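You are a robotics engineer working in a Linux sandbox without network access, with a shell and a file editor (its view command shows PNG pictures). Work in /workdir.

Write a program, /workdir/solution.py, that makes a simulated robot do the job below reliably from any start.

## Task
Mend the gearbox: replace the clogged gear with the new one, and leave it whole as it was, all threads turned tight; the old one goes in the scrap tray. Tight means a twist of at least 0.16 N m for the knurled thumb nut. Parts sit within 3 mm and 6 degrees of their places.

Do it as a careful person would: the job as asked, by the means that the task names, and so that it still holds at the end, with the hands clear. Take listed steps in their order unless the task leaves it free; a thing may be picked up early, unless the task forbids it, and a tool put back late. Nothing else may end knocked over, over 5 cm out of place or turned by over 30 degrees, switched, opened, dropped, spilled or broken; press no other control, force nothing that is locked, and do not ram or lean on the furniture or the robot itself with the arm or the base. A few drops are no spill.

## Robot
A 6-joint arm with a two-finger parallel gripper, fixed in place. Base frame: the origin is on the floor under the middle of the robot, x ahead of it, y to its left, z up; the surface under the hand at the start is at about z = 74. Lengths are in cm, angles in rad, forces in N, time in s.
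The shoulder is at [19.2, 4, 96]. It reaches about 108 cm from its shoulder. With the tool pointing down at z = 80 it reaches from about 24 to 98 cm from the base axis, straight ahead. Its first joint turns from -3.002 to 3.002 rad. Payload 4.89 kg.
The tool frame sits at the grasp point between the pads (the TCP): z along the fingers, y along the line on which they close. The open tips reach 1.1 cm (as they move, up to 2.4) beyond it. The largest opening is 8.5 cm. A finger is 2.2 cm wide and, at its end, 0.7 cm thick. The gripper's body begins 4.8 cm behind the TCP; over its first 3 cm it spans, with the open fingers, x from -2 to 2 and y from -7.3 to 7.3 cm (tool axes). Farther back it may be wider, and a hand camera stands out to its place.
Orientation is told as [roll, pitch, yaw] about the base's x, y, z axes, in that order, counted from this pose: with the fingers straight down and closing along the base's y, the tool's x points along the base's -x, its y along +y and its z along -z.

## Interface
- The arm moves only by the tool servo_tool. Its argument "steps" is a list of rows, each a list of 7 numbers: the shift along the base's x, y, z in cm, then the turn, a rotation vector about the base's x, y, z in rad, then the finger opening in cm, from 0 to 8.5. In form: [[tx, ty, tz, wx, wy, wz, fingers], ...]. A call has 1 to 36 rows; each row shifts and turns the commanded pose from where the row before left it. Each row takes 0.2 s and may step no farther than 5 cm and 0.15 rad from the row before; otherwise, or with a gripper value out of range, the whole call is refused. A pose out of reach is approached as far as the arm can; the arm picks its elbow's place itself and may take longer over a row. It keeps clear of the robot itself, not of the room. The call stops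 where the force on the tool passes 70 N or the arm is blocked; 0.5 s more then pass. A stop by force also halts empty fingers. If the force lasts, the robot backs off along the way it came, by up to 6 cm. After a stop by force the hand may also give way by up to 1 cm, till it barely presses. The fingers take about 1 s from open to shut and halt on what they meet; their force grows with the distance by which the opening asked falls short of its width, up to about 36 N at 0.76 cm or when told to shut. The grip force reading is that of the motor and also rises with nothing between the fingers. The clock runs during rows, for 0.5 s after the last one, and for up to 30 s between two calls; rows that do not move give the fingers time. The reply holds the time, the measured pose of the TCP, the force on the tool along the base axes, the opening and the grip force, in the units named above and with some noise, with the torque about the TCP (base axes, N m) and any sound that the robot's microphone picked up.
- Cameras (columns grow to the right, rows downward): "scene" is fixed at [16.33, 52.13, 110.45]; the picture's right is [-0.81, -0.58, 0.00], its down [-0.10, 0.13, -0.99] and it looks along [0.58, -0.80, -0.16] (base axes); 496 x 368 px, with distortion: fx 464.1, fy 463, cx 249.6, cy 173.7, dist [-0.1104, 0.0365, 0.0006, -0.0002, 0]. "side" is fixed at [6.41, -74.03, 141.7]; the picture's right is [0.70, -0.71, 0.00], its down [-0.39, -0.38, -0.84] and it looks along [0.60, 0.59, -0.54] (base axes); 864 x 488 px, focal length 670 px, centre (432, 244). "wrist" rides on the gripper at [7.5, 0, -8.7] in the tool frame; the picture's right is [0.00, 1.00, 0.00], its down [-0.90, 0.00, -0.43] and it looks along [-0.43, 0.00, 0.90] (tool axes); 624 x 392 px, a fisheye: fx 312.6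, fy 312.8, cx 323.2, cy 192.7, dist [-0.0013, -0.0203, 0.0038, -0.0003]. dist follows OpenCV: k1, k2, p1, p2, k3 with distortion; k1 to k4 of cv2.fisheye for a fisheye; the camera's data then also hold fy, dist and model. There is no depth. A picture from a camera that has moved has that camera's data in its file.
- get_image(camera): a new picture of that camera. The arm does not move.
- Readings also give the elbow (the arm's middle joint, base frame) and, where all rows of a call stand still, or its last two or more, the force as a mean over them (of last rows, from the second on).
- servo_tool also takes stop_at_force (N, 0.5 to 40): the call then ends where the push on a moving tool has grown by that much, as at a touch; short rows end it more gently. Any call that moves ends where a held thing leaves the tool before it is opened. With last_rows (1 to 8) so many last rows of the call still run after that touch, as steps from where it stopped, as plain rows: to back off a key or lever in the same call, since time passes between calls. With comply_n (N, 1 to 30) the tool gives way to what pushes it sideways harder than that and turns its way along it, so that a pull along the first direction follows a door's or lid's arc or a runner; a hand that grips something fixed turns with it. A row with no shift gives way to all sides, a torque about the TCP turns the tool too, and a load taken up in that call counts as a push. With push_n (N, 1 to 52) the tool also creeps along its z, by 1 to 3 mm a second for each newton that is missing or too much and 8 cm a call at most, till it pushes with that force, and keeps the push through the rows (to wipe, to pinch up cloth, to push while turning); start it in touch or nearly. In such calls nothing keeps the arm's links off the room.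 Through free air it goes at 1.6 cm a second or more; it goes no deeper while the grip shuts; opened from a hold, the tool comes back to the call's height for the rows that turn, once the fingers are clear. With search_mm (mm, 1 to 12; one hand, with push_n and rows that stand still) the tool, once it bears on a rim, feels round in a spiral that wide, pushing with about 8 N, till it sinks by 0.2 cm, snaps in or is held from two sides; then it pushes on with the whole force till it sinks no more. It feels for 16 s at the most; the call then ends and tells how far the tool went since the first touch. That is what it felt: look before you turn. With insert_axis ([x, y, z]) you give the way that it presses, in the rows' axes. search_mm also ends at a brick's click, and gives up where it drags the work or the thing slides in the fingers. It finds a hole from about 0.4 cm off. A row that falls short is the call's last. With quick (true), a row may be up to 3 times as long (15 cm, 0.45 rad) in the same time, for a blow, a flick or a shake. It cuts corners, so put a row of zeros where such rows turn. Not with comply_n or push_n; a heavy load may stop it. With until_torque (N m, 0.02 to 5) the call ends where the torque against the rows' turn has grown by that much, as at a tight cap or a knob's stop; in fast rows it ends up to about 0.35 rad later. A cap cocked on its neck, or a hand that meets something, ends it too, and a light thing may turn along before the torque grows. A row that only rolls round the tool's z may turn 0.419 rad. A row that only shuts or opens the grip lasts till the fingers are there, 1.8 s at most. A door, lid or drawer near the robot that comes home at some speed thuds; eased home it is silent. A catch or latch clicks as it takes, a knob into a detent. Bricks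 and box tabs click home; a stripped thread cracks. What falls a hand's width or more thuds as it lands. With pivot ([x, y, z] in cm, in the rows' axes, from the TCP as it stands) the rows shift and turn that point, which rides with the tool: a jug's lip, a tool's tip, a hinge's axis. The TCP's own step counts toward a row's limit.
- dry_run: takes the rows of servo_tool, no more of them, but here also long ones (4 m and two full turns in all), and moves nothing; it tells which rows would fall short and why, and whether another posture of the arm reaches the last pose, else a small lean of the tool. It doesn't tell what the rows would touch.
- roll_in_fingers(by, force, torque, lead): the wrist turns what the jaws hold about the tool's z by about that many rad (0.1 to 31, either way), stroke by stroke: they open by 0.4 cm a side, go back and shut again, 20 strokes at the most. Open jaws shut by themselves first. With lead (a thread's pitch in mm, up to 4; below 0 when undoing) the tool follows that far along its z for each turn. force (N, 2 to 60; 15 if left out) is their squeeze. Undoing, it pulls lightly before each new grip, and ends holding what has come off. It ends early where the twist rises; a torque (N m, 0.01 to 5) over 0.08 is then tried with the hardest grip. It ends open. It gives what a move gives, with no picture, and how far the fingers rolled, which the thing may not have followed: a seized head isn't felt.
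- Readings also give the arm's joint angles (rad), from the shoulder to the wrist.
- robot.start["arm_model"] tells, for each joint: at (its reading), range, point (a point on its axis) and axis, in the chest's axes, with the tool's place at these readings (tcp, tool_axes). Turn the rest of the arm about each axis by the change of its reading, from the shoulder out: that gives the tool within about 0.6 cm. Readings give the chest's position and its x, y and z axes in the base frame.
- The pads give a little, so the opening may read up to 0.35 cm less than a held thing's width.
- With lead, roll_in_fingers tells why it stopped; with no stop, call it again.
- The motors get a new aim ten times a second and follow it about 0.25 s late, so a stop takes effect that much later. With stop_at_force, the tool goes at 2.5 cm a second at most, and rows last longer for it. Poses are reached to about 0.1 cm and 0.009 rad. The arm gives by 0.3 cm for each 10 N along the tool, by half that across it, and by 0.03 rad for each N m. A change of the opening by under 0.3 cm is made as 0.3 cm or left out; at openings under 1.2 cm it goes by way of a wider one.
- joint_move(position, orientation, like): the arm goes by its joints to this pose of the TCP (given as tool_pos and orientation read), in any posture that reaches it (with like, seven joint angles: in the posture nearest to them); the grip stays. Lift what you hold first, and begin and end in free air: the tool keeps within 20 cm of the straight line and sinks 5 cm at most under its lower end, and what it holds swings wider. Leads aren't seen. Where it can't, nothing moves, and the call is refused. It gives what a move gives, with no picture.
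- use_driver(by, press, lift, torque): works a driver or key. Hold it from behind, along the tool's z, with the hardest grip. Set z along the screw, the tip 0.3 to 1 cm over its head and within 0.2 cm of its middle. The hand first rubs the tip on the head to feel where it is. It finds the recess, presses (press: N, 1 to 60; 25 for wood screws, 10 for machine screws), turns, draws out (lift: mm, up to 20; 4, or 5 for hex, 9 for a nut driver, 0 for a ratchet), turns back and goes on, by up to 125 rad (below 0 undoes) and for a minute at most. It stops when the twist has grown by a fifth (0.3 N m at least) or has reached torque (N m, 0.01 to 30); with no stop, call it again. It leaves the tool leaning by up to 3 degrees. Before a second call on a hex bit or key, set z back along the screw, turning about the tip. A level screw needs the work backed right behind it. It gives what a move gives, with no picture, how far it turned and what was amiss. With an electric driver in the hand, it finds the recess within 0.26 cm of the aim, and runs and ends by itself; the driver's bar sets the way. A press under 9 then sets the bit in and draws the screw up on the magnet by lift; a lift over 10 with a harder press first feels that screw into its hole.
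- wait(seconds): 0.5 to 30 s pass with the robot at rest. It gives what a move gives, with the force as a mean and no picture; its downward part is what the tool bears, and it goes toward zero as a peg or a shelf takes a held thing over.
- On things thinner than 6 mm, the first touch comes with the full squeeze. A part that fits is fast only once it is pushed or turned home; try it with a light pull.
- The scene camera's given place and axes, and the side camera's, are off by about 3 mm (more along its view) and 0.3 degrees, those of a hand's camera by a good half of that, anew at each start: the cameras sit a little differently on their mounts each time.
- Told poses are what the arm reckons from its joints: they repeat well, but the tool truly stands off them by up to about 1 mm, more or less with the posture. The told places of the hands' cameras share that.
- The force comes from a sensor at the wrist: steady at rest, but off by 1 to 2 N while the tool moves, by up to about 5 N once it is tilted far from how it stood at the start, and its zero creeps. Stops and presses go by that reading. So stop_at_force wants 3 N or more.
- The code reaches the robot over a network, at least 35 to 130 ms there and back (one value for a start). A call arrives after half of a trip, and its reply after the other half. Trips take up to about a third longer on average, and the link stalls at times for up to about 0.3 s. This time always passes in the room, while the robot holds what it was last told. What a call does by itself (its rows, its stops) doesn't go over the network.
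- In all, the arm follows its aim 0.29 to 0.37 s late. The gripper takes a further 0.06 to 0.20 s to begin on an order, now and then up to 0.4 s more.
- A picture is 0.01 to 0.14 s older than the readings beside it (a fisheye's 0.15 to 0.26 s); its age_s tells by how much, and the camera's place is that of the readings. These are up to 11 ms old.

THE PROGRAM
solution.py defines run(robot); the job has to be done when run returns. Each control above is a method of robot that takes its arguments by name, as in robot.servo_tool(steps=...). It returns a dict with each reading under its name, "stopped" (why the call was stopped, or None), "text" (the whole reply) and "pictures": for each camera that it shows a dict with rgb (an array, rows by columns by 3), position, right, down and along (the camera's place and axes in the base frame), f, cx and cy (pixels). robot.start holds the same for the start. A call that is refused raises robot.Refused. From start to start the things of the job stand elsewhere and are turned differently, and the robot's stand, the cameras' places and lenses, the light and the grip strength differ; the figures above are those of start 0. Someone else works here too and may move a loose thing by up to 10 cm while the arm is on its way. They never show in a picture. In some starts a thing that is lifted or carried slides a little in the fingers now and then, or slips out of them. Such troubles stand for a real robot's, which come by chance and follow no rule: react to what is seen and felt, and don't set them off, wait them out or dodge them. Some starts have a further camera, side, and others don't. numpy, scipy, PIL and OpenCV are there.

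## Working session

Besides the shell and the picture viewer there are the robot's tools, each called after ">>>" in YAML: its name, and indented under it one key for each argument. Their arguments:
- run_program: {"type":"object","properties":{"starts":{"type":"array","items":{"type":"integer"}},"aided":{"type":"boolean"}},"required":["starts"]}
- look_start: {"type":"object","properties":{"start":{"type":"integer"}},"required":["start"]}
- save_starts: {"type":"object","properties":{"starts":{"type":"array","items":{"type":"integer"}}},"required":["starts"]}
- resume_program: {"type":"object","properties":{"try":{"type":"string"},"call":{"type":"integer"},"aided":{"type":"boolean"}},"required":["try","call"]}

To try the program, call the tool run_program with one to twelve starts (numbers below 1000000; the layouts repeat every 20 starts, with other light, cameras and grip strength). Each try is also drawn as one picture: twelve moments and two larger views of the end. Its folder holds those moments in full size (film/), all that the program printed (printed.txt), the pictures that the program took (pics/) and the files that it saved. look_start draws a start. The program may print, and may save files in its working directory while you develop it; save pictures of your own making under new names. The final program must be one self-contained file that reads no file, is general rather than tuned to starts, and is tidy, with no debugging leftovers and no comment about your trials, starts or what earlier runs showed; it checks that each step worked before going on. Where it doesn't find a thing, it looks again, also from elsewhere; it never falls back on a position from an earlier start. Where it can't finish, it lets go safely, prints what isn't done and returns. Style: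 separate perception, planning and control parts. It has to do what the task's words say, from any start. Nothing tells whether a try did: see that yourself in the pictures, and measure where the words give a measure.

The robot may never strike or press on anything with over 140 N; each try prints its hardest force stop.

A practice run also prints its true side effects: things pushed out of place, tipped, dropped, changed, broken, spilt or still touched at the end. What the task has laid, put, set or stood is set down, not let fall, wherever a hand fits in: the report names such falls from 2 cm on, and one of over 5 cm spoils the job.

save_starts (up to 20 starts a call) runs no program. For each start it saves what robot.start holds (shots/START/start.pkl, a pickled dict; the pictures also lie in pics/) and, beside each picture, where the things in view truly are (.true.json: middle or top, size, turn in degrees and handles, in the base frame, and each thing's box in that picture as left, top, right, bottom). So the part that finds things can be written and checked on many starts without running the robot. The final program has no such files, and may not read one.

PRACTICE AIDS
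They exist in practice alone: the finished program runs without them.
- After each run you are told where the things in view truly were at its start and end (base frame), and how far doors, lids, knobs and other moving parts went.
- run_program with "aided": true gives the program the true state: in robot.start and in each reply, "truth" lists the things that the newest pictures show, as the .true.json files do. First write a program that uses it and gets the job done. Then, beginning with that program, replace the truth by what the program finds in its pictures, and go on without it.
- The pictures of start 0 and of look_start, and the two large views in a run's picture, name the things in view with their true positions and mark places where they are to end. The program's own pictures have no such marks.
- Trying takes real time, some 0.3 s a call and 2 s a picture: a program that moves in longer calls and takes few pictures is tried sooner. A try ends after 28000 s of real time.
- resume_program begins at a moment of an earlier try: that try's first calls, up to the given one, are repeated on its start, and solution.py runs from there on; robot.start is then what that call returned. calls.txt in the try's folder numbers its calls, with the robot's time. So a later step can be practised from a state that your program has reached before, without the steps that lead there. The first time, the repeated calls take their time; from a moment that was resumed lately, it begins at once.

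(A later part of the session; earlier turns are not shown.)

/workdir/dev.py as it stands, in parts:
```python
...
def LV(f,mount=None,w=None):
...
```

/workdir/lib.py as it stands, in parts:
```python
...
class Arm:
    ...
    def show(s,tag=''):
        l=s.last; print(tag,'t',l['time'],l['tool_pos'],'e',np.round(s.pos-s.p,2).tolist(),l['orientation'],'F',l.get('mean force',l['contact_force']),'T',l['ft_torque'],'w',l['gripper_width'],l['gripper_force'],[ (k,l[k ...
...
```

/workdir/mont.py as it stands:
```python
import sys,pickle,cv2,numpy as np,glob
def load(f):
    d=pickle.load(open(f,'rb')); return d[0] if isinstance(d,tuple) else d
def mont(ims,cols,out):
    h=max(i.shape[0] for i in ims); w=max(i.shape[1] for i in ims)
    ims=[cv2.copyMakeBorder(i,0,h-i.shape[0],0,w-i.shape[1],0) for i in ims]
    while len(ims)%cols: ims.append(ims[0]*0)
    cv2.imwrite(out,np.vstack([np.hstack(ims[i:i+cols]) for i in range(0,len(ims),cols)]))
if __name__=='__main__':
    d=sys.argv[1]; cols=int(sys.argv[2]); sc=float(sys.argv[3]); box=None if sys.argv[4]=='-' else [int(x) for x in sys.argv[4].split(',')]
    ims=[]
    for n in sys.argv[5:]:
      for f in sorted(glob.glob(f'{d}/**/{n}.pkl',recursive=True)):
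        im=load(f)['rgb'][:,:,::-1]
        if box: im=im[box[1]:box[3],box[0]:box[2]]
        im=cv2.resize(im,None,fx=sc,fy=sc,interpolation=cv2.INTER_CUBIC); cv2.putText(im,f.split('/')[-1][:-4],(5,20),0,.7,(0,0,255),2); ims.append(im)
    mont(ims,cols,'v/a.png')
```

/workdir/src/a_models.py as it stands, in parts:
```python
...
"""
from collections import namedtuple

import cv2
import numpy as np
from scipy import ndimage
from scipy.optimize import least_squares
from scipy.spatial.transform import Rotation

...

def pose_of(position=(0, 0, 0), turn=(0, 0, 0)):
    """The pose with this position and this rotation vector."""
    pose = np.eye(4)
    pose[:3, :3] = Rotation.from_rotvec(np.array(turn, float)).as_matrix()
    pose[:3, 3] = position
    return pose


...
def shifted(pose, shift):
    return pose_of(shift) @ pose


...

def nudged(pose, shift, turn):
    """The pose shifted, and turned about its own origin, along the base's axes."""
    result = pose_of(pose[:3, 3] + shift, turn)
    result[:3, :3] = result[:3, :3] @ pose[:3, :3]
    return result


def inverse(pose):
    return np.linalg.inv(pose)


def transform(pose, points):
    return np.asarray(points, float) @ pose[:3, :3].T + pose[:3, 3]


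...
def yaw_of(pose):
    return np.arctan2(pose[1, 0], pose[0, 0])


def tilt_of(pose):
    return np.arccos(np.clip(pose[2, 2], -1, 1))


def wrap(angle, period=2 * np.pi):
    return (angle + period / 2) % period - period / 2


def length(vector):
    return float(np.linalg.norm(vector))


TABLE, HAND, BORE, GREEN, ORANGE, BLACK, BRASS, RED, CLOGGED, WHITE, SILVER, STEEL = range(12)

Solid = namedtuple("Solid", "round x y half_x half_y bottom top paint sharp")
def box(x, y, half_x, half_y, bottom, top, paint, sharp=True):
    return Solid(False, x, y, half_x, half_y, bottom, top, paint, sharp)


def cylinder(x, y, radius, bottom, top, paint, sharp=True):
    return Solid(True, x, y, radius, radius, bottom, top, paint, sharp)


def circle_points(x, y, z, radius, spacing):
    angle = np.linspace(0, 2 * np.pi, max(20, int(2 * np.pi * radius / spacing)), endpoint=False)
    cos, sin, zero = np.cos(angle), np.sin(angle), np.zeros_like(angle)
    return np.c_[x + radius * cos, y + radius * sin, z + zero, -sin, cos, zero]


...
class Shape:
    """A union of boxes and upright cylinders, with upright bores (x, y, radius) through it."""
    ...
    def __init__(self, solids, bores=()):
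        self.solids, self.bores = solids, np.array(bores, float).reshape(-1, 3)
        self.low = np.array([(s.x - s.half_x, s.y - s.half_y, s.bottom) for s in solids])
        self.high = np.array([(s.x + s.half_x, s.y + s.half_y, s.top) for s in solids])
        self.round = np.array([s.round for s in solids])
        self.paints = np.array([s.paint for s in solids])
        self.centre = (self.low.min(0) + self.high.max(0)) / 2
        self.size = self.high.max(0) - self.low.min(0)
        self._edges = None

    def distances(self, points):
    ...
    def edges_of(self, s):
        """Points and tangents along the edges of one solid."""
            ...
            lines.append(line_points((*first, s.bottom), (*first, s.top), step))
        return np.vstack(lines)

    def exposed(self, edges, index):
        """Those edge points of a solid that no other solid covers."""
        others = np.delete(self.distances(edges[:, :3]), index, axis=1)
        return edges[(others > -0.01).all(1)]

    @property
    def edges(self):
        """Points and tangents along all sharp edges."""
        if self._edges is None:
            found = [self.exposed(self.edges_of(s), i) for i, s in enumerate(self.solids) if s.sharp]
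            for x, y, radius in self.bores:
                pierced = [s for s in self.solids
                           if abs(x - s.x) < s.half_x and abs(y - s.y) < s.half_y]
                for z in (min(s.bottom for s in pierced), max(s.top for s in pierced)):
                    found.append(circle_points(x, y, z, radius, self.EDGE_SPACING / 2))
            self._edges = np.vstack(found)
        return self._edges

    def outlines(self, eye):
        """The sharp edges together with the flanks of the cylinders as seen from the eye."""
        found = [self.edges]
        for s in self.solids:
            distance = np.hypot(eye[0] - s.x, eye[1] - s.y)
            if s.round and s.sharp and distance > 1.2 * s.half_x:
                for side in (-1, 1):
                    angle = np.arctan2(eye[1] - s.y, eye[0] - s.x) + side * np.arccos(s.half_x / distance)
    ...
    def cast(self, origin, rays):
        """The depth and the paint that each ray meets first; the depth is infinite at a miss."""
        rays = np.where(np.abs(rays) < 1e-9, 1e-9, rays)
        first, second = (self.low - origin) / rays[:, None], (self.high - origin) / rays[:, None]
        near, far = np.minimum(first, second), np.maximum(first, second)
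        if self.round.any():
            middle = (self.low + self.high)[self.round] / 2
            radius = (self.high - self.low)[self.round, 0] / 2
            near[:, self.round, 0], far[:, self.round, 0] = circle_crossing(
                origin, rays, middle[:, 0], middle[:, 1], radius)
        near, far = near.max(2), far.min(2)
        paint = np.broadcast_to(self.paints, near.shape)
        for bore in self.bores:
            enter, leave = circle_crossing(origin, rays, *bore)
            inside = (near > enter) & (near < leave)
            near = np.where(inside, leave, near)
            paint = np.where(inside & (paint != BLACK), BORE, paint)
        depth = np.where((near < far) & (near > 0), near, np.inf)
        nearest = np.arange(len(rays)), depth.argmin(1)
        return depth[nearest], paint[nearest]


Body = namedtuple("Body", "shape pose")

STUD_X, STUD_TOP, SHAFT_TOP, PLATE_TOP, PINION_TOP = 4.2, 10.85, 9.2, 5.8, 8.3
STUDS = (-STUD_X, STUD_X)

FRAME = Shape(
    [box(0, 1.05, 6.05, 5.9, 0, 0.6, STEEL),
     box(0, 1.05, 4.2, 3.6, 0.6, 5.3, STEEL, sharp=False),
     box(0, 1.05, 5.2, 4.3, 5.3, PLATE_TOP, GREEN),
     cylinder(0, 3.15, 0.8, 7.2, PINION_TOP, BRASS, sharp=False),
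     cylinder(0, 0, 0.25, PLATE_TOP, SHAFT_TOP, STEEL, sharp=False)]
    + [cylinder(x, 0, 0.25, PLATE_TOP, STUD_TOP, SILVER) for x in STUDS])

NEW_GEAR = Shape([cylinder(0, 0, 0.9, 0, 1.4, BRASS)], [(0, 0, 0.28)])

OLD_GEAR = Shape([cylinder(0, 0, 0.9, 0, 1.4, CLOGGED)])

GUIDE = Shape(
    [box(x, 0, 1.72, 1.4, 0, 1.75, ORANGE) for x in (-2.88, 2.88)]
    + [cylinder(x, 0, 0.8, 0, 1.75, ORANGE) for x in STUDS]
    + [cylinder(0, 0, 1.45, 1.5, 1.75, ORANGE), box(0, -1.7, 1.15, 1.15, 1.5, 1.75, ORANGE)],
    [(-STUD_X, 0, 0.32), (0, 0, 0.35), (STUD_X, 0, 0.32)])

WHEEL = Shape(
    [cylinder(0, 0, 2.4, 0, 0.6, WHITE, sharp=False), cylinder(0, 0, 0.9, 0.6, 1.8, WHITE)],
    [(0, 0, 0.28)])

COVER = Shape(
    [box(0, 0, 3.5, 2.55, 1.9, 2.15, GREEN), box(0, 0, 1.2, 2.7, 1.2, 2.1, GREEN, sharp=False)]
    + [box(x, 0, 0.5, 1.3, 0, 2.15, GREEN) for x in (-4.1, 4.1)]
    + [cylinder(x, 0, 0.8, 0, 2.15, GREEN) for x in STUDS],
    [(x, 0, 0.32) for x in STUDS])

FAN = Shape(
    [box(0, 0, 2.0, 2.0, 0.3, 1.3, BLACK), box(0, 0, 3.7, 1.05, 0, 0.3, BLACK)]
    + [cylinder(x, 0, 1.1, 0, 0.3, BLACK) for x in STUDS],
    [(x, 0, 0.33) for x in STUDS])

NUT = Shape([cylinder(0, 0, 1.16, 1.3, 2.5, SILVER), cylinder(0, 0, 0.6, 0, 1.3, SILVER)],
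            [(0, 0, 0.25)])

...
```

View /workdir/v/a.png

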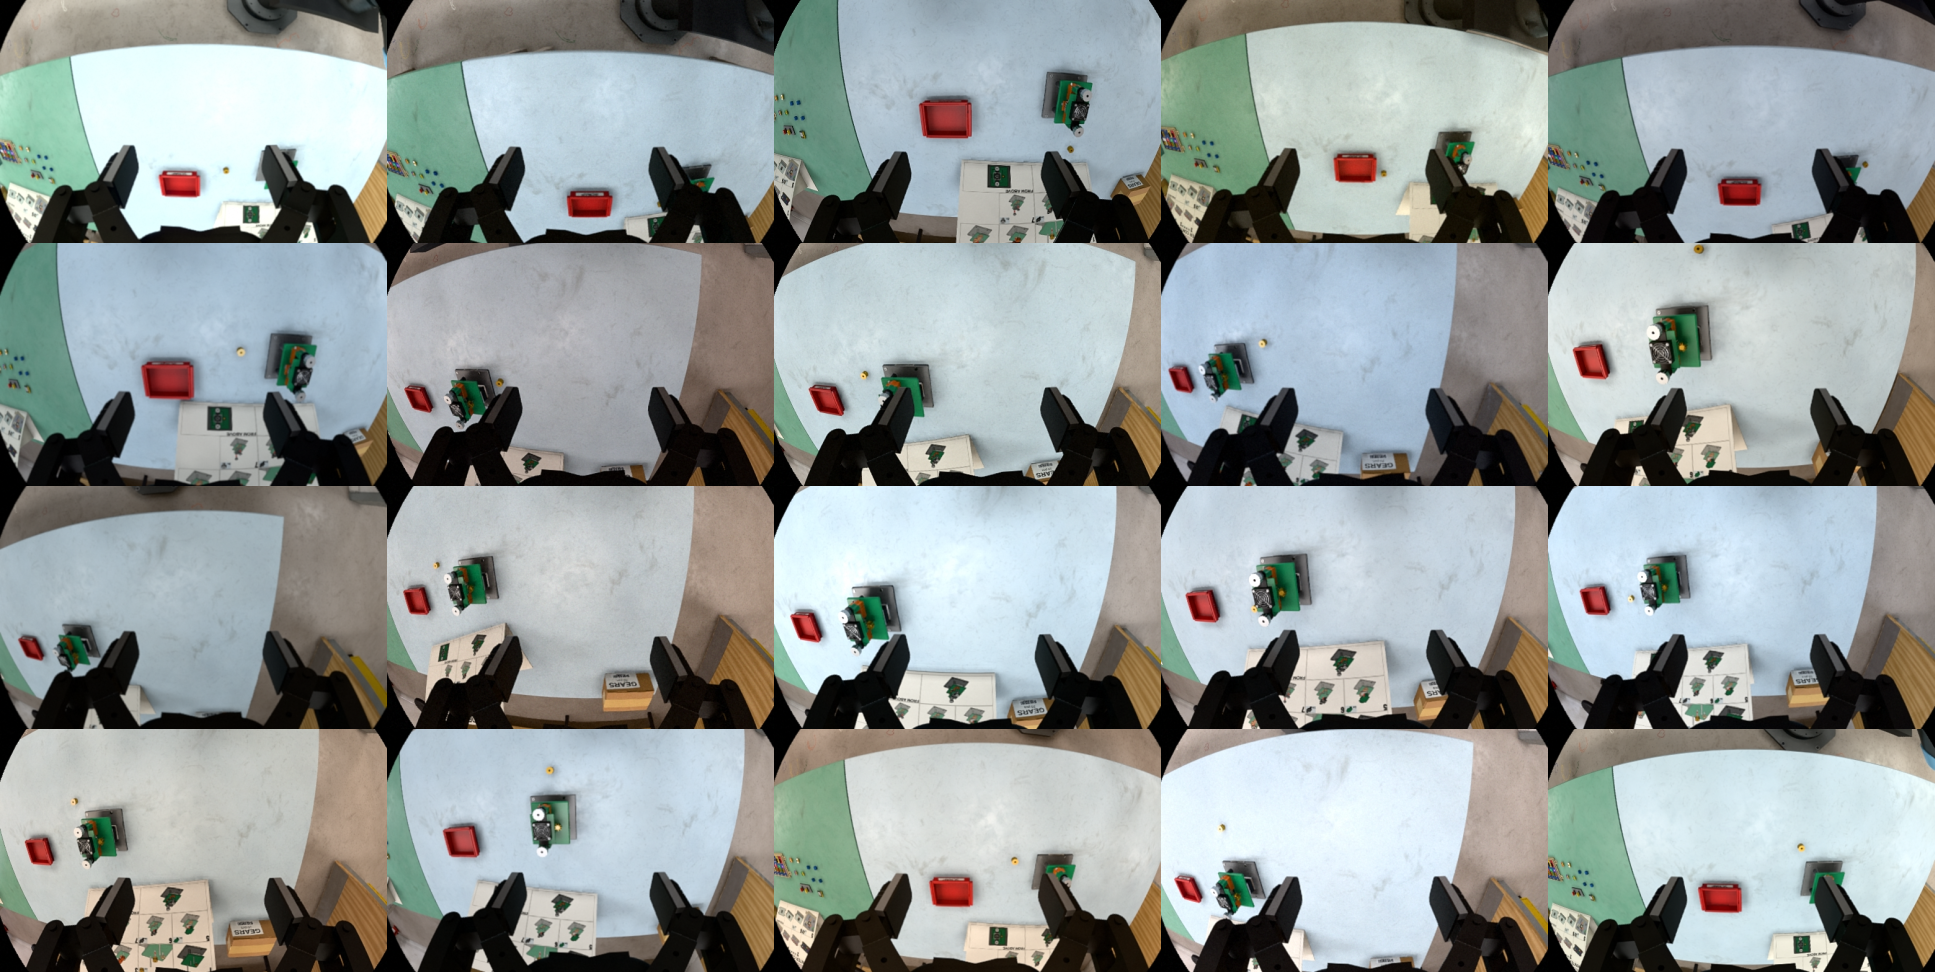

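```bash
cd /workdir
python3 - <<'E'
s=open('/workdir/src/a_models.py').read()
head=s[:s.index('Body = namedtuple')]
head=head.replace("from scipy.optimize import least_squares\n","")
head=head.replace('''def nudged(pose, shift, turn):
    """The pose shifted, and turned about its own origin, along the base's axes."""
    result = pose_of(pose[:3, 3] + shift, turn)
    result[:3, :3] = result[:3, :3] @ pose[:3, :3]
    return result
''','''def turned(pose, turn, pivot=None):
    """The pose turned by a rotation vector about a pivot, or else about its own origin."""
    pivot = pose[:3, 3] if pivot is None else pivot
    return pose_of(pivot, turn) @ shifted(pose, -pivot)
''')
head=head.replace('''TABLE, HAND, BORE, GREEN, ORANGE, BLACK, BRASS, RED, CLOGGED, WHITE, SILVER, STEEL = range(12)
''','''UP = np.array([0.0, 0.0, 1.0])
FINGERS_DOWN = pose_of(turn=(0, np.pi, 0))

TABLE, HAND, BORE, GREEN, ORANGE, BLACK, BRASS, RED, CLOGGED, WHITE, SILVER, STEEL = range(12)
END_FACE = 100  # added to the paint where the flat end of a cylinder is lit unlike its side
''')
head=head.replace('''        self.size = self.high.max(0) - self.low.min(0)
        self._edges = None
''','''        self.size = self.high.max(0) - self.low.min(0)
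        self.faceted = self.round & np.isin(self.paints, (BRASS, WHITE, SILVER))
''')
head=head.replace('''    @property
    def edges(self):
        """Points and tangents along all sharp edges."""
        if self._edges is None:
            found = [self.exposed(self.edges_of(s), i) for i, s in enumerate(self.solids) if s.sharp]
            for x, y, radius in self.bores:
                pierced = [s for s in self.solids
                           if abs(x - s.x) < s.half_x and abs(y - s.y) < s.half_y]
                for z in (min(s.bottom for s in pierced), max(s.top for s in pierced)):
                    found.append(circle_points(x, y, z, radius, self.EDGE_SPACING / 2))
            self._edges = np.vstack(found)
        return self._edges
''','''    @cached_property
    def skeleton(self):
        """Points along the edges of all solids."""
        return np.vstack([self.edges_of(s) for s in self.solids])[:, :3]

    @cached_property
    def edges(self):
        """Points and tangents along all sharp edges."""
        found = [self.exposed(self.edges_of(s), i) for i, s in enumerate(self.solids) if s.sharp]
        for x, y, radius in self.bores:
            pierced = [s for s in self.solids if abs(x - s.x) < s.half_x and abs(y - s.y) < s.half_y]
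            for z in (min(s.bottom for s in pierced), max(s.top for s in pierced)):
                found.append(circle_points(x, y, z, radius, self.EDGE_SPACING / 3))
        return np.vstack(found)
''')
head=head.replace('''        near, far = near.max(2), far.min(2)
        paint = np.broadcast_to(self.paints, near.shape)
''','''        paint = self.paints + END_FACE * (self.faceted & (near.argmax(2) == 2))
        near, far = near.max(2), far.min(2)
''')
head=head.replace("from collections import namedtuple\n","from collections import namedtuple\nfrom functools import cached_property, lru_cache\n")
tail='''Body = namedtuple("Body", "shape pose")


def joined(bodies):
    """One shape from bodies that are only shifted against each other; bores are left out."""
    solids = []
    for shape, pose in bodies:
        x, y, z = pose[:3, 3]
        solids += [s._replace(x=s.x + x, y=s.y + y, bottom=s.bottom + z, top=s.top + z)
                   for s in shape.solids]
    return Shape(solids)


def middle_of(body):
    return transform(body.pose, body.shape.centre)


def bottom_of(body):
    return transform(body.pose, body.shape.skeleton)[:, 2].min()


def resting(body, spot):
    """The body's pose, shifted so that its middle is over the spot and it rests on that level."""
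    middle = middle_of(body)
    return shifted(body.pose, (spot[0] - middle[0], spot[1] - middle[1], spot[2] - bottom_of(body)))


# Heights on the gearbox count from the table; x runs through both studs, y towards the pinion.
STUDS = (-4.2, 4.2)
PLATE_TOP, PINION_TOP, SHAFT_TOP, STUD_TOP, GEARBOX_TOP = 5.8, 8.3, 9.2, 10.85, 12.5

FRAME = Shape(
    [box(0, 1.0, 6.12, 5.93, 0, 1.05, STEEL),
     box(0, 1.05, 4.2, 3.6, 1.05, 5.05, STEEL, sharp=False),
     box(0, 1.1, 5.32, 4.42, 5.05, PLATE_TOP, GREEN),
     cylinder(0, 3.15, 0.9, 7.2, PINION_TOP, BRASS, sharp=False),
     cylinder(0, 3.15, 0.25, PLATE_TOP, 7.2, STEEL, sharp=False),
     cylinder(0, 0, 0.25, PLATE_TOP, SHAFT_TOP, STEEL, sharp=False)]
    + [cylinder(x, 0, 0.245, PLATE_TOP, 10.65, STEEL) for x in STUDS])

NEW_GEAR = Shape([cylinder(0, 0, 0.885, 0, 1.4, BRASS)], [(0, 0, 0.27)])

OLD_GEAR = Shape([cylinder(0, 0, 0.885, 0, 1.4, CLOGGED)])

GUIDE = Shape(
    [box(x, 0, 1.745, 1.38, 0, 1.73, ORANGE) for x in (-2.915, 2.915)]
    + [cylinder(x, 0, 0.785, 0, 1.73, ORANGE) for x in STUDS]
    + [cylinder(0, 0, 1.39, 1.47, 1.73, ORANGE), box(0, -1.71, 1.14, 1.16, 1.47, 1.73, ORANGE)],
    [(x, 0, 0.29) for x in STUDS] + [(0, 0, 0.33)])

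WHEEL = Shape(
    [cylinder(0, 0, 2.5, 0, 0.6, WHITE, sharp=False), cylinder(0, 0, 0.9, 0.6, 1.75, WHITE)],
    [(0, 0, 0.275)])

COVER = Shape(
    [box(0, 0, 3.57, 2.67, 1.86, 2.12, GREEN), box(0, 0, 1.2, 2.7, 1.2, 2.1, GREEN, sharp=False)]
    + [box(x, 0, 0.46, 1.36, 0, 2.12, GREEN) for x in STUDS]
    + [cylinder(x, 0, 0.785, 0, 2.12, GREEN) for x in STUDS],
    [(x, 0, 0.29) for x in STUDS])

FAN = Shape(
    [box(0, 0, 1.99, 1.99, 0.25, 1.35, BLACK), box(0, 0, 3.7, 1.09, 0, 0.25, BLACK)]
    + [cylinder(x, 0, 1.09, 0, 0.25, BLACK) for x in STUDS],
    [(x, 0, 0.27) for x in STUDS])

NUT = Shape([cylinder(0, 0, 1.18, 1.38, 2.47, SILVER), cylinder(0, 0, 0.6, 0, 1.38, SILVER)],
            [(0, 0, 0.255)])

TRAY_FLOOR = 0.4
TRAY = Shape(
    [box(0, 0, 4.1, 5.1, 0, TRAY_FLOOR, RED)]
    + [box(x, 0, 0.2, 5.1, 0, 3, RED) for x in (-3.9, 3.9)]
    + [box(0, y, 4.1, 0.2, 0, 3, RED) for y in (-4.9, 4.9)]
    + [box(x, 0, 0.3, 5.5, 2.6, 3, RED) for x in (-4.2, 4.2)]
    + [box(0, y, 4.5, 0.3, 2.6, 3, RED) for y in (-5.2, 5.2)]
    + [box(0, y, 2.8, 0.5, 2.2, 2.6, RED, sharp=False) for y in (-5.9, 5.9)])


def tip_reach(opening):
    """How far the fingertips reach beyond the TCP at this opening."""
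    return float(np.interp(opening, [0, 2.4, 4, 5.5, 7, 8.5], [2.41, 2.39, 2.24, 1.99, 1.6, 1.07]))


@lru_cache(maxsize=None)
def hand_shape(opening):
    """The fingers, their links and the gripper's body in the tool frame."""
    tip, half = tip_reach(opening), opening / 2
    solids = [box(0, 0, 2.2, 7.3, -7.8, -4.6, HAND)]
    for side in (-1, 1):
        inner = min(half, 0.6 * half + 0.8) - 0.1
        solids += [box(0, side * (half + 0.36), 1.16, 0.42, tip - 3.9, tip + 0.05, HAND),
                   box(0, side * (half + 1.1), 1.1, 0.45, tip - 3.9, tip - 0.75, HAND),
                   box(0, side * (inner + 7.3) / 2, 2.0, (7.3 - inner) / 2, -5, tip - 3.5, HAND)]
    return Shape(solids)


WRIST = Shape([cylinder(0, 0, 4.6, -depth - 3, -depth, HAND) for depth in np.arange(7.8, 30, 3)]
              + [box(7.5, 0, 2.0, 2.4, -12.5, -7.6, HAND)])
'''
open('/workdir/src/a_models.py','w').write(head+tail)
E
cat > o6.py <<'E'
from dev import *
ims=[]
for f in ['009_start0/old_0a','009_start0/old_1b','009_start0/old_at','009_start0/old_held','010_start0/new_over','010_start0/guide_over','011_start0/big_over','012_start0/cover_over','012_start0/fan_over','012_start0/nut0_over','012_start0/nut1_at','009_start0/new_top']:
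    w={'old_at':2.8,'old_held':1.8,'new_over':1.8,'guide_over':2.8,'big_over':1.8,'cover_over':5.4,'fan_over':4,'nut0_over':2.35,'nut1_at':3.5}.get(f.split('/')[1],8.5)
    v=LV(f'runs/{f}.pkl',w=w); im=v.rgb[:,:,::-1].astype(np.uint8).copy()
    yy,xx=np.mgrid[:392,:624]; d,p,o=v.cast(np.c_[xx.ravel(),yy.ravel()],[]); m=(p==HAND).reshape(392,624).astype(np.uint8)
    cs,_=cv2.findContours(m,cv2.RETR_LIST,cv2.CHAIN_APPROX_NONE); cv2.drawContours(im,cs,-1,(255,0,255),1); ims.append(im)
mont(ims,3,'v/a.png')
E
python3 o6.py
```

```text
(no output)
```

View /workdir/v/a.png

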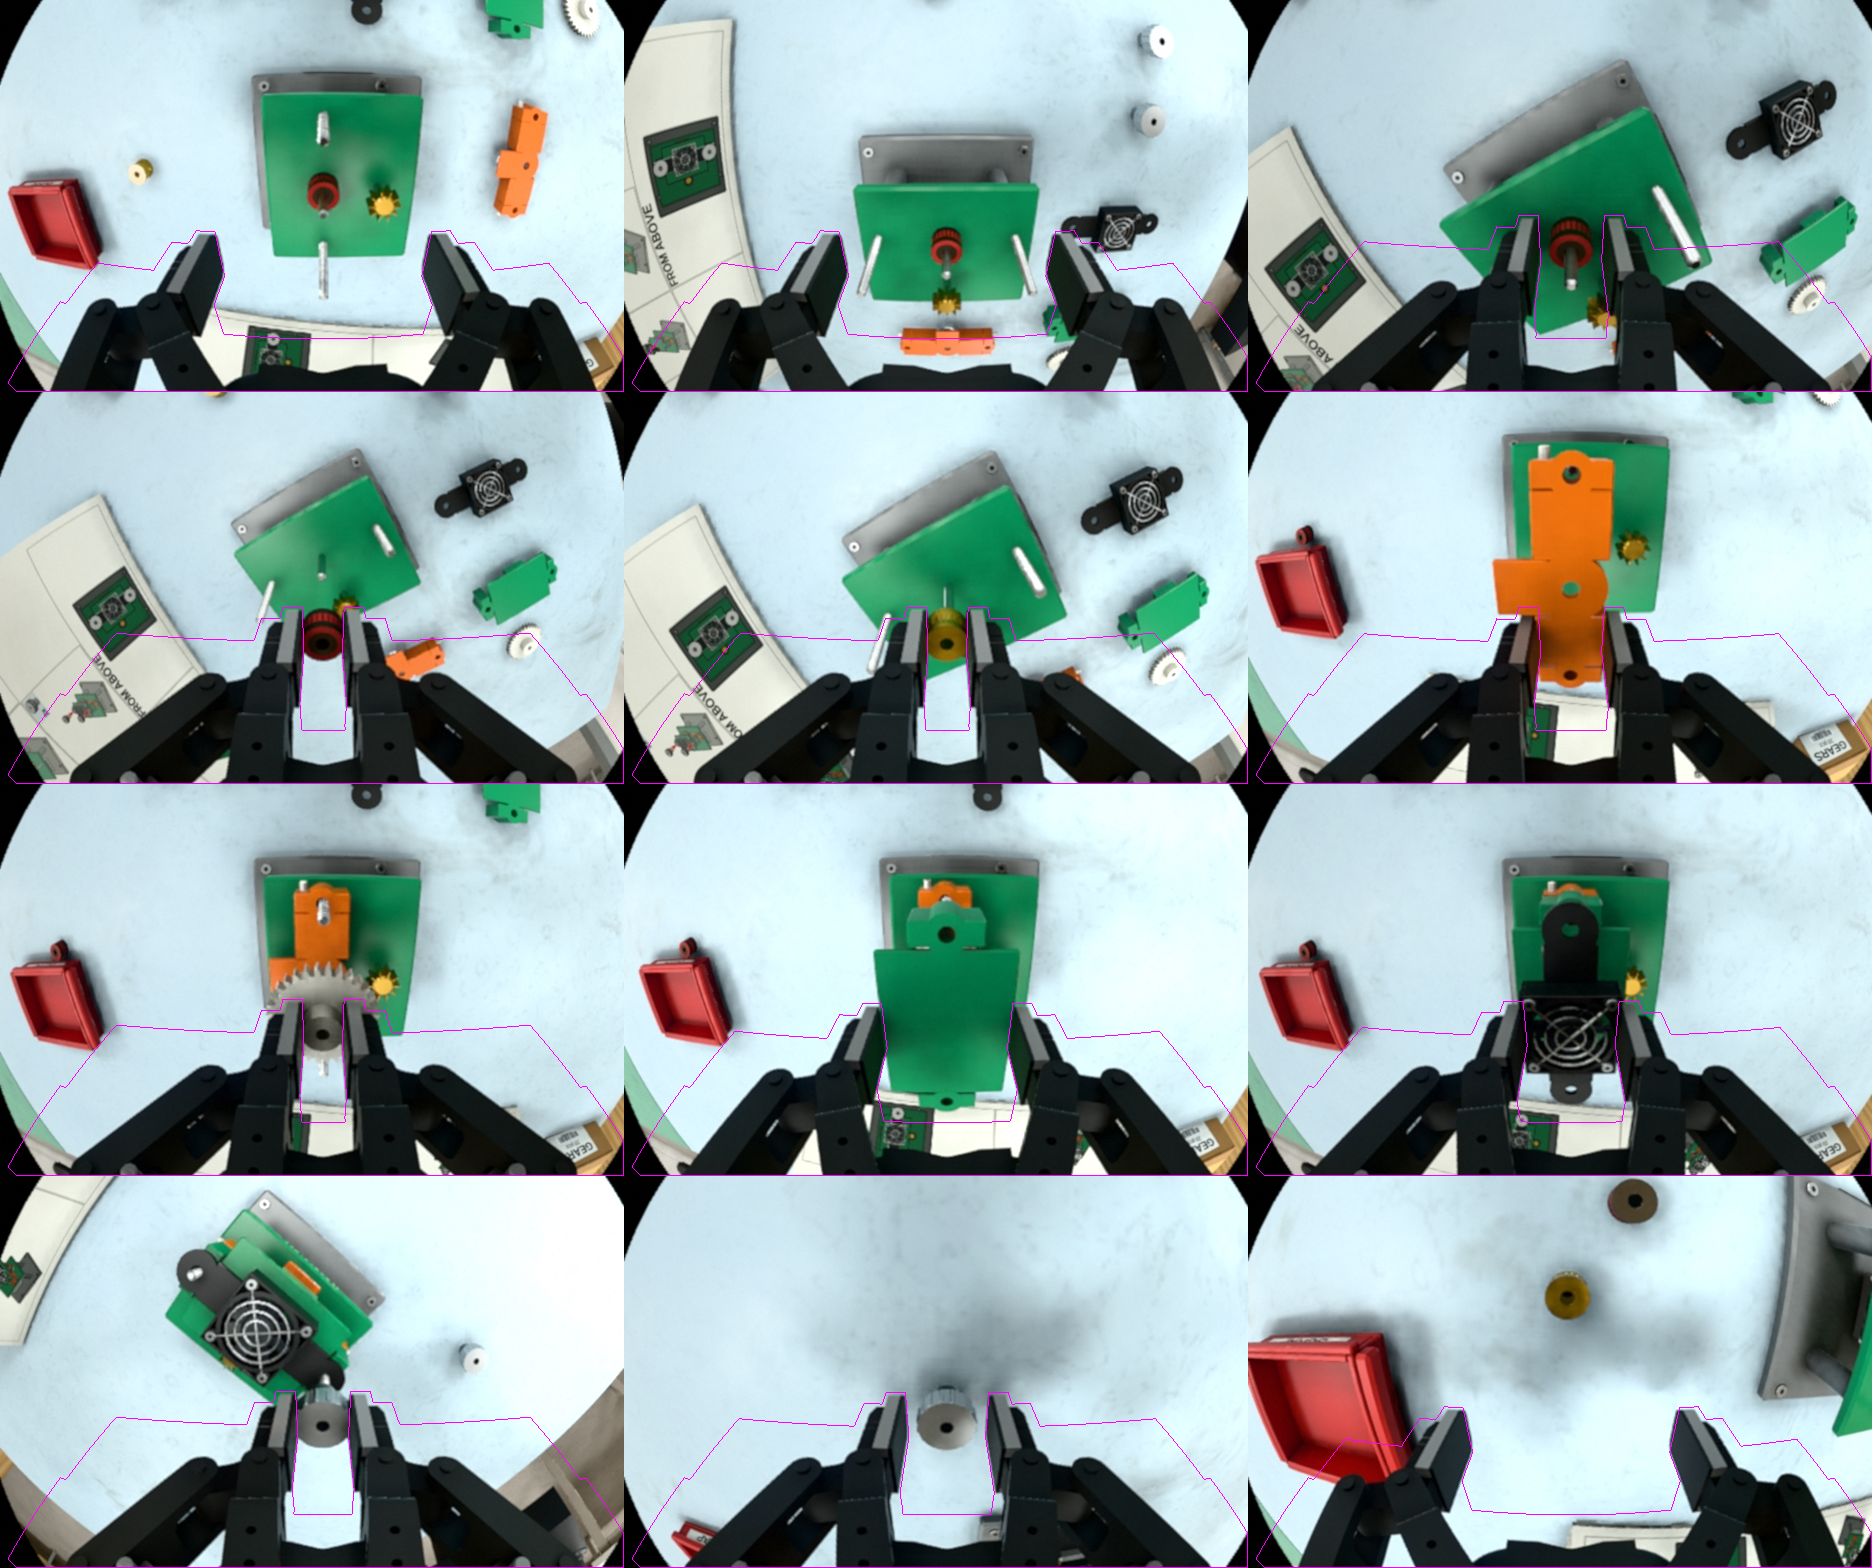

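```bash
cd /workdir && cat > src/b_view.py <<'E'


# ======================================================================================
# Perception
# ======================================================================================

class Mount:
    """What is learnt about the hand camera: a shift and a turn off its told place, and by how
    many pixels bright areas spread into dark ones."""

    SPREAD = np.array([0.15, 0.15, 0.3, 0.004, 0.004, 0.004, 0.3])

    def __init__(self):
        self.error = np.zeros(7)


class View:
    """One picture of the hand camera, with its geometry and the hand that stands in it."""

    def __init__(self, picture, mount, hand):
        self.mount, self.hand = mount, hand
        self.told = np.eye(4)
        self.told[:3] = np.array([picture[k] for k in ("right", "down", "along", "position")]).T
        self.told[:3, :3] = Rotation.from_matrix(self.told[:3, :3]).as_matrix()
        self.rgb = cv2.GaussianBlur(np.asarray(picture["rgb"], np.float32), (0, 0), 0.6)
        self.focal = np.array([picture["f"], picture["fy"]])
        self.middle = np.array([picture["cx"], picture["cy"]]) - 0.5
        self.angles = np.linspace(0, 1.4, 1500)
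        lens = np.polyval([*picture["dist"][::-1], 1], self.angles ** 2)
        self.radii = np.maximum.accumulate(self.angles * lens)

    @property
    def pose(self):
        return self.told @ pose_of(self.mount.error[:3], self.mount.error[3:6])

    @property
    def eye(self):
        return self.pose[:3, 3]

    def project(self, points):
        local = transform(inverse(self.pose), points)
        across = np.hypot(local[..., 0], local[..., 1]) + 1e-9
        radius = np.interp(np.arctan2(across, local[..., 2]), self.angles, self.radii, right=1e3)
        return self.middle + self.focal * local[..., :2] * (radius / across)[..., None]

    def rays(self, pixels):
        flat = (np.asarray(pixels, float) - self.middle) / self.focal
        radius = np.hypot(flat[..., 0], flat[..., 1])[..., None] + 1e-9
        angle = np.interp(radius, self.radii, self.angles)
        return np.concatenate([flat * np.sin(angle) / radius, np.cos(angle)], -1) @ self.pose[:3, :3].T

    def on_level(self, pixels, height):
        """The points at this height that the pixels show."""
        rays = self.rays(pixels)
        return self.eye + rays * ((height - self.eye[2]) / np.minimum(rays[..., 2:], -1e-3))

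    def shows(self, pixels, margin=6):
        """Whether the pixels lie well inside the picture and its lens circle."""
        inside = ((pixels >= margin) & (pixels < np.array(self.rgb.shape[1::-1]) - margin)).all(-1)
        return inside & (np.linalg.norm((pixels - self.middle) / self.focal, axis=-1) < 0.96)

    def cast(self, pixels, bodies):
        """The depth, the paint and the index of the body that each pixel should show."""
        rays, eye = self.rays(pixels), self.eye
        depth, paint = np.full(len(rays), np.inf), np.full(len(rays), TABLE)
        owner = np.full(len(rays), -1)
        for index, body in enumerate([*bodies, self.hand]):
            centre, size = middle_of(body) - eye, length(body.shape.size)
            close = np.flatnonzero(centre @ centre - (rays @ centre) ** 2 < size ** 2 / 4)
            if len(close):
                hit, colour = body.shape.cast(transform(inverse(body.pose), eye),
                                              rays[close] @ body.pose[:3, :3])
                nearer = hit < depth[close]
                close = close[nearer]
                depth[close], paint[close], owner[close] = hit[nearer], colour[nearer], index
        return depth, paint, owner

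    def pixels_round(self, points, margin=0, count=600):
        """An even grid of about so many pixels over the box in which the points appear."""
        corners = np.clip(self.project(points), 0, self.rgb.shape[1::-1])
        low, high = corners.min(0) - margin, corners.max(0) + margin
        step = max(1, int(np.sqrt(np.prod(high - low) / count)))
        grid = np.mgrid[int(low[0]):int(high[0]):step, int(low[1]):int(high[1]):step].reshape(2, -1).T
        return grid[self.shows(grid)]

    @cached_property
    def masks(self):
        """For each paint the pixels that could show it, judged against the table's colour."""
        brightness = self.rgb.mean(2)
        table = np.median(self.rgb[brightness > 0.6 * np.percentile(brightness, 90)], axis=0)
        relative = (self.rgb + 4) / (table + 4)
        hue, saturation, value = np.moveaxis(cv2.cvtColor(relative, cv2.COLOR_RGB2HSV), 2, 0)
        hue = wrap(hue, 360)
        warmth = np.log(relative[..., 0] / relative[..., 2])
        bare = (saturation < 0.25) & (warmth < 0.09) & (relative[..., 1] < 1.09 * relative[..., 2])
        strong = (saturation > 0.45) & (value > 0.15)
        grey = ~(bare & (value > 0.4)) & (saturation < 0.4)
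        return {TABLE: bare & (value > 0.4),
                GREEN: (saturation > 0.2) & (hue > 100) & (hue < 175),
                ORANGE: strong & (hue > 12) & (hue < 31),
                BRASS: (saturation > 0.3) & (value > 0.15) & (hue > 26) & (hue < 62),
                RED: strong & (np.abs(hue) < 13),
                CLOGGED: (saturation > 0.38) & (hue > -13) & (hue < 30),
                BLACK: (value < 0.22) | (grey & (value < 0.65)),
                WHITE: grey & (value > 0.3),
                SILVER: grey}


def sample(image, pixels):
    """The image's values at pixel positions, which have any shape that ends in 2."""
    flat = pixels.reshape(-1, 2).astype(np.float32)
    padded = np.pad(flat, ((0, 1000 - len(flat) % 1000), (0, 0))).reshape(-1, 1000, 2)
    values = cv2.remap(image, padded, None, cv2.INTER_LINEAR, borderMode=cv2.BORDER_REPLICATE)
    return values.reshape(-1, 3)[:len(flat)].reshape(*pixels.shape[:-1], 3)


Contour = namedtuple("Contour", "points pixels normals")


def visible_contour(view, body, others):
    """The points of a body's edges at which two different paints should meet in the view."""
    edges = body.shape.outlines(transform(inverse(body.pose), view.eye))
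    world = transform(body.pose, edges[:, :3])
    pixels = view.project(world)
    along = view.project(world + 0.01 * edges[:, 3:] @ body.pose[:3, :3].T) - pixels
    normals = along[:, ::-1] * (1, -1) / (np.linalg.norm(along, axis=1, keepdims=True) + 1e-12)
    keep = np.flatnonzero(view.shows(pixels))
    probes = pixels[keep] + np.array([0, -0.7, 0.7, -2.5, 2.5])[:, None, None] * normals[keep]
    depth, paint, _ = view.cast(probes.reshape(-1, 2), [body, *others])
    depth, paint = depth.reshape(5, -1), paint.reshape(5, -1)
    unhidden = depth[0] > np.linalg.norm(world[keep] - view.eye, axis=1) - 0.03
    clean = (paint[1] != paint[2]) & (paint[1] == paint[3]) & (paint[2] == paint[4])
    keep = keep[unhidden & clean & (paint != HAND).all(0)]
    return Contour(edges[keep, :3], pixels[keep], normals[keep])


def nearest_edges(view, contour, reach):
    """For each contour point the picture's edge across it: its offset, weight and bright side."""
    steps = np.arange(-reach - 1, reach + 1.01, 0.5)
    line = contour.pixels[:, None] + steps[:, None] * contour.normals[:, None]
    sideways = contour.normals[:, None, ::-1] * (1, -1)
    profile = sum(sample(view.rgb, line + side * sideways) for side in (-1, 0, 1)) / 3
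    change = profile[:, 2:] - profile[:, :-2]
    slope = np.linalg.norm(change, axis=2) / np.sqrt(3)
    before, here, after = slope[:, :-2], slope[:, 1:-1], slope[:, 2:]
    merit = np.sqrt(here) * ((here >= before) & (here > after)) * np.exp(-(steps[2:-2] / reach) ** 2)
    best = np.arange(len(merit)), merit.argmax(1)
    bend = np.minimum(before[best] - 2 * here[best] + after[best], -1e-6)
    offset = steps[2:-2][best[1]] + 0.25 * np.clip((before[best] - after[best]) / bend, -2, 2)
    weight = np.clip((here[best] - 2.5) / 8, 0, 1) * (merit[best] > 0)
    return offset, weight, np.sign(change[:, 1:-1][best].sum(1))


ON_TABLE = (1.0, 1.0, 0.02, 0.002, 0.002, 0.3)


def fit_pose(views, body, others, spread=ON_TABLE, axes=np.eye(3), reaches=(6, 4, 2, 2), learn=False):
    """Lays a body's contour on the edges in the views and returns its pose.

    spread tells how far the body may be shifted along and turned about the axes. With learn,
    the camera's mount is fitted too."""
    mount, pivot = views[0].mount, middle_of(body)
    prior = np.concatenate([spread, Mount.SPREAD]) if learn else np.array(spread)
    state = np.concatenate([np.zeros(6), mount.error]) if learn else np.zeros(6)

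    def apply(values):
        if learn:
            mount.error = values[6:]
        return shifted(turned(body.pose, axes @ values[3:6], pivot), axes @ values[:3])

    def misfit(values):
        pose = apply(values)
        return np.concatenate(
            [((view.project(transform(pose, contour.points)) - contour.pixels) * contour.normals).sum(1)
             - offset - bright * mount.error[6]
             for view, contour, (offset, _, bright) in zip(views, contours, edges)])

    for reach in reaches:
        contours = [visible_contour(view, Body(body.shape, apply(state)), others) for view in views]
        edges = [nearest_edges(view, contour, reach) for view, contour in zip(views, contours)]
        # Neighbouring points share their errors, so a whole view counts as few measurements.
        trust = np.concatenate([weight * 150 / (len(weight) + 30) for _, weight, _ in edges])
        residual = misfit(state)
        slopes = np.array([(misfit(state + 1e-4 * unit) - residual) / 1e-4 for unit in np.eye(len(state))])
        step = np.zeros(len(state))
        for scale in reach * np.array([1, 0.7, 0.5, 0.35, 0.3, 0.3]):
            weighted = slopes * trust / (1 + ((residual + step @ slopes) / scale) ** 2)
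            step = -np.linalg.solve(weighted @ slopes.T + np.diag(prior ** -2.0),
                                    weighted @ residual + state / prior ** 2)
        state = state + step
    return apply(state)


def edge_support(view, body, others):
    """The share of the body's contour that the picture confirms."""
    offset, weight, _ = nearest_edges(view, visible_contour(view, body, others), 2.5)
    return float(np.sum((np.abs(offset) < 1.3) & (weight > 0.15)) / (len(offset) + 4))


def colour_support(view, body, others):
    """The share of the body's coloured area that has its colour in the picture."""
    pixels = view.pixels_round(transform(body.pose, body.shape.skeleton))
    _, paint, owner = view.cast(pixels, [body, *others])
    agreeing = [view.masks[colour][y, x]
                for (x, y), colour in zip(pixels[owner == 0], paint[owner == 0] % END_FACE)
                if colour in view.masks]
    return float(np.sum(agreeing) / (len(agreeing) + 4))


Sighting = namedtuple("Sighting", "pose edges colour")


def sighting(view, body, others, **options):
    """The body's fitted pose in one view, with the evidence for it."""
    body = Body(body.shape, fit_pose([view], body, others, **options))
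    return Sighting(body.pose, edge_support(view, body, others), colour_support(view, body, others))


def convincing(seen):
    return seen is not None and seen.edges > 0.55 and seen.colour > 0.3


def blobs(view, paint, others, level, size):
    """The patches of a paint that no known body explains and that suit a thing of this size."""
    mask = view.masks[paint].copy()
    pixels = np.argwhere(mask)[:, ::-1]
    shown = view.cast(pixels, others)[1] % END_FACE
    mask[mask] = view.shows(pixels) & ~np.isin(shown, (HAND, paint))
    mask = cv2.morphologyEx(mask.astype(np.uint8), cv2.MORPH_OPEN, np.ones((3, 3)))
    scale = view.focal[0] / (view.eye[2] - level)
    labels, _ = ndimage.label(ndimage.maximum_filter(mask, int(0.25 * size * scale) | 1))
    found = []
    for label, window in enumerate(ndimage.find_objects(labels * mask), 1):
        pixels = np.argwhere((labels * mask)[window] == label)[:, ::-1] + (window[1].start, window[0].start)
        points = view.on_level(pixels, level)
        if 0.3 * size < length(np.ptp(points, axis=0)) < 2.2 * size and len(pixels) > 12:
            found.append(pixels)
    return found


def overlap(view, body, others, paint, blob):
    """How well the body's area of that paint covers the blob, and the shift that centres it."""
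    level = middle_of(body)[2]
    points = np.vstack([transform(body.pose, body.shape.skeleton[::7]), view.on_level(blob[::5], level)])
    pixels = view.pixels_round(points, margin=3, count=400)
    _, shown, owner = view.cast(pixels, [body, *others])
    expected = (owner == 0) & (shown % END_FACE == paint)
    explained = (owner > 0) & np.isin(shown % END_FACE, (HAND, paint))
    actual = view.masks[paint][pixels[:, 1], pixels[:, 0]] & ~explained
    if not expected.any() or not actual.any():
        return 0.0, np.zeros(3)
    shift = view.on_level(pixels[actual].mean(0), level) - view.on_level(pixels[expected].mean(0), level)
    return np.sum(expected & actual) / np.sum(expected | actual), shift


def search(view, shape, paint, attitudes, level, others, near, radius):
    """The best sighting of a shape that rests on the level within the radius, or None."""
    guesses = []
    for blob in blobs(view, paint, others, level + shape.centre[2], length(shape.size)):
        spot = view.on_level(blob.mean(0), level + shape.centre[2])
        if length(spot[:2] - near[:2]) < radius:
            ranked = []
            for attitude in attitudes:
                pose = resting(Body(shape, attitude), (*spot[:2], level))
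                for _ in range(3):
                    score, shift = overlap(view, Body(shape, pose), others, paint, blob)
                    pose = shifted(pose, shift)
                ranked.append((score, pose))
            guesses += sorted(ranked, key=lambda guess: -guess[0])[:6]
    guesses = sorted(guesses, key=lambda guess: -guess[0])[:12]
    seen = [sighting(view, Body(shape, pose), others) for score, pose in guesses if score > 0.2]
    return max(filter(convincing, seen), key=lambda s: s.edges + 0.3 * s.colour, default=None)


class TableMap:
    """Where bare table was last seen."""

    CELL = 0.5

    def __init__(self):
        self.cells = np.moveaxis(np.mgrid[20:105:self.CELL, -80:70:self.CELL], 0, -1)
        self.bare = np.zeros(self.cells.shape[:2], bool)

    def update(self, view, level, bodies):
        points = np.dstack([self.cells, np.full(self.bare.shape, level)])
        pixels = view.project(points)
        seen = view.shows(pixels) & (np.linalg.norm(points - view.eye, axis=2) < 2 * (view.eye[2] - level))
        seen[seen] = np.isinf(view.cast(pixels[seen], bodies)[0])
        columns, rows = np.round(pixels[seen]).astype(int).T
        self.bare[seen] = view.masks[TABLE][rows, columns]

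    def room(self):
        """The distance of each cell from the nearest one that isn't known to be bare."""
        specks_removed = ndimage.binary_opening(~self.bare, np.ones((2, 2)))
        return ndimage.distance_transform_edt(np.pad(~specks_removed, 1))[1:-1, 1:-1] * self.CELL

    def covered_share(self, points):
        """The share of the points that lie over something other than bare table."""
        index = np.round((points[:, :2] - self.cells[0, 0]) / self.CELL).astype(int)
        rows, columns = np.clip(index, 0, np.array(self.bare.shape) - 1).T
        return 1 - self.bare[rows, columns].mean()
E
cat > dev.py <<'E'
import pickle,glob,os,sys,time
for f in sorted(glob.glob('/workdir/src/[a-c]*.py')): exec(compile(open(f).read(),f,'exec'))
from mont import mont
np.set_printoptions(precision=3,suppress=True,linewidth=170)
CAM=np.eye(4); CAM[:3]=np.array([[0,1,0],[-.9023,0,-.4311],[-.4311,0,.9023],[7.5,0,-8.7]]).T
def PV(p,mount=None,w=8.5):
    v=View(p,mount or Mount(),None); v.hand=Body(hand_shape(w),v.told@inverse(CAM)); v.raw=np.asarray(p['rgb']); return v
def LV(f,mount=None,w=8.5):
    p,r=pickle.load(open(f,'rb')); v=PV(p,mount,w); v.reading=r; v.name=f; return v
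def desc(T): return f'{T[:3,3]} yaw {yaw_of(T):.3f} tilt {tilt_of(T):.3f}'
def overlay(v,bodies,others=(),s=3,box=None,pad=15,size=None):
    im=cv2.resize(v.raw[:,:,::-1].astype(np.uint8),None,fx=s,fy=s,interpolation=cv2.INTER_CUBIC); allp=[]
    for i,b in enumerate(bodies):
        c=visible_contour(v,b,[x for j,x in enumerate(bodies) if j!=i]+list(others))
        allp.append(np.clip(v.project(transform(b.pose,b.shape.skeleton)),0,(623,391)))
        if not len(c.points): continue
        o,w,_=nearest_edges(v,c,2.5)
        for p,oo,ww in zip(c.pixels,o,w):
            cv2.circle(im,tuple(np.round(((p+.5)*s-.5)*4).astype(int)),5,(255,0,255) if abs(oo)<1.3 and ww>.15 else (0,255,255),-1,shift=2)
    if box is None and allp:
        a=np.vstack(allp); box=[*np.maximum(a.min(0)-pad,0).astype(int),*(a.max(0)+pad).astype(int)]
    if box is not None: im=im[box[1]*s:box[3]*s,box[0]*s:box[2]*s]
    if size:
        sc=size/max(im.shape[:2]); im=cv2.resize(im,None,fx=sc,fy=sc)
    return np.ascontiguousarray(im)
def maskim(v):
    im=np.zeros(v.raw.shape,np.uint8)
    for p,c in [(TABLE,(255,220,200)),(SILVER,(150,150,150)),(BLACK,(60,60,60)),(GREEN,(0,160,0)),(CLOGGED,(40,60,120)),(BRASS,(0,220,220)),(ORANGE,(0,130,255)),(RED,(0,0,255))]: im[v.masks[p]]=c
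    return im
E
cat > o7.py <<'E'
from dev import *
ims=[]
for f in ['009_start0/old_0a','009_start0/old_1b','011_start0/big_over','012_start0/nut0_over','012_start0/nut1_at','009_start0/new_top']:
    ims.append(maskim(LV(f'runs/{f}.pkl')))
for i in [0,3,6,8,15,17]:
    ims.append(maskim(PV(pickle.load(open(f'shots/{i}/start.pkl','rb'))['pictures']['wrist'])))
mont(ims,3,'v/a.png')
E
python3 o7.py
```

```text
(no output)
```

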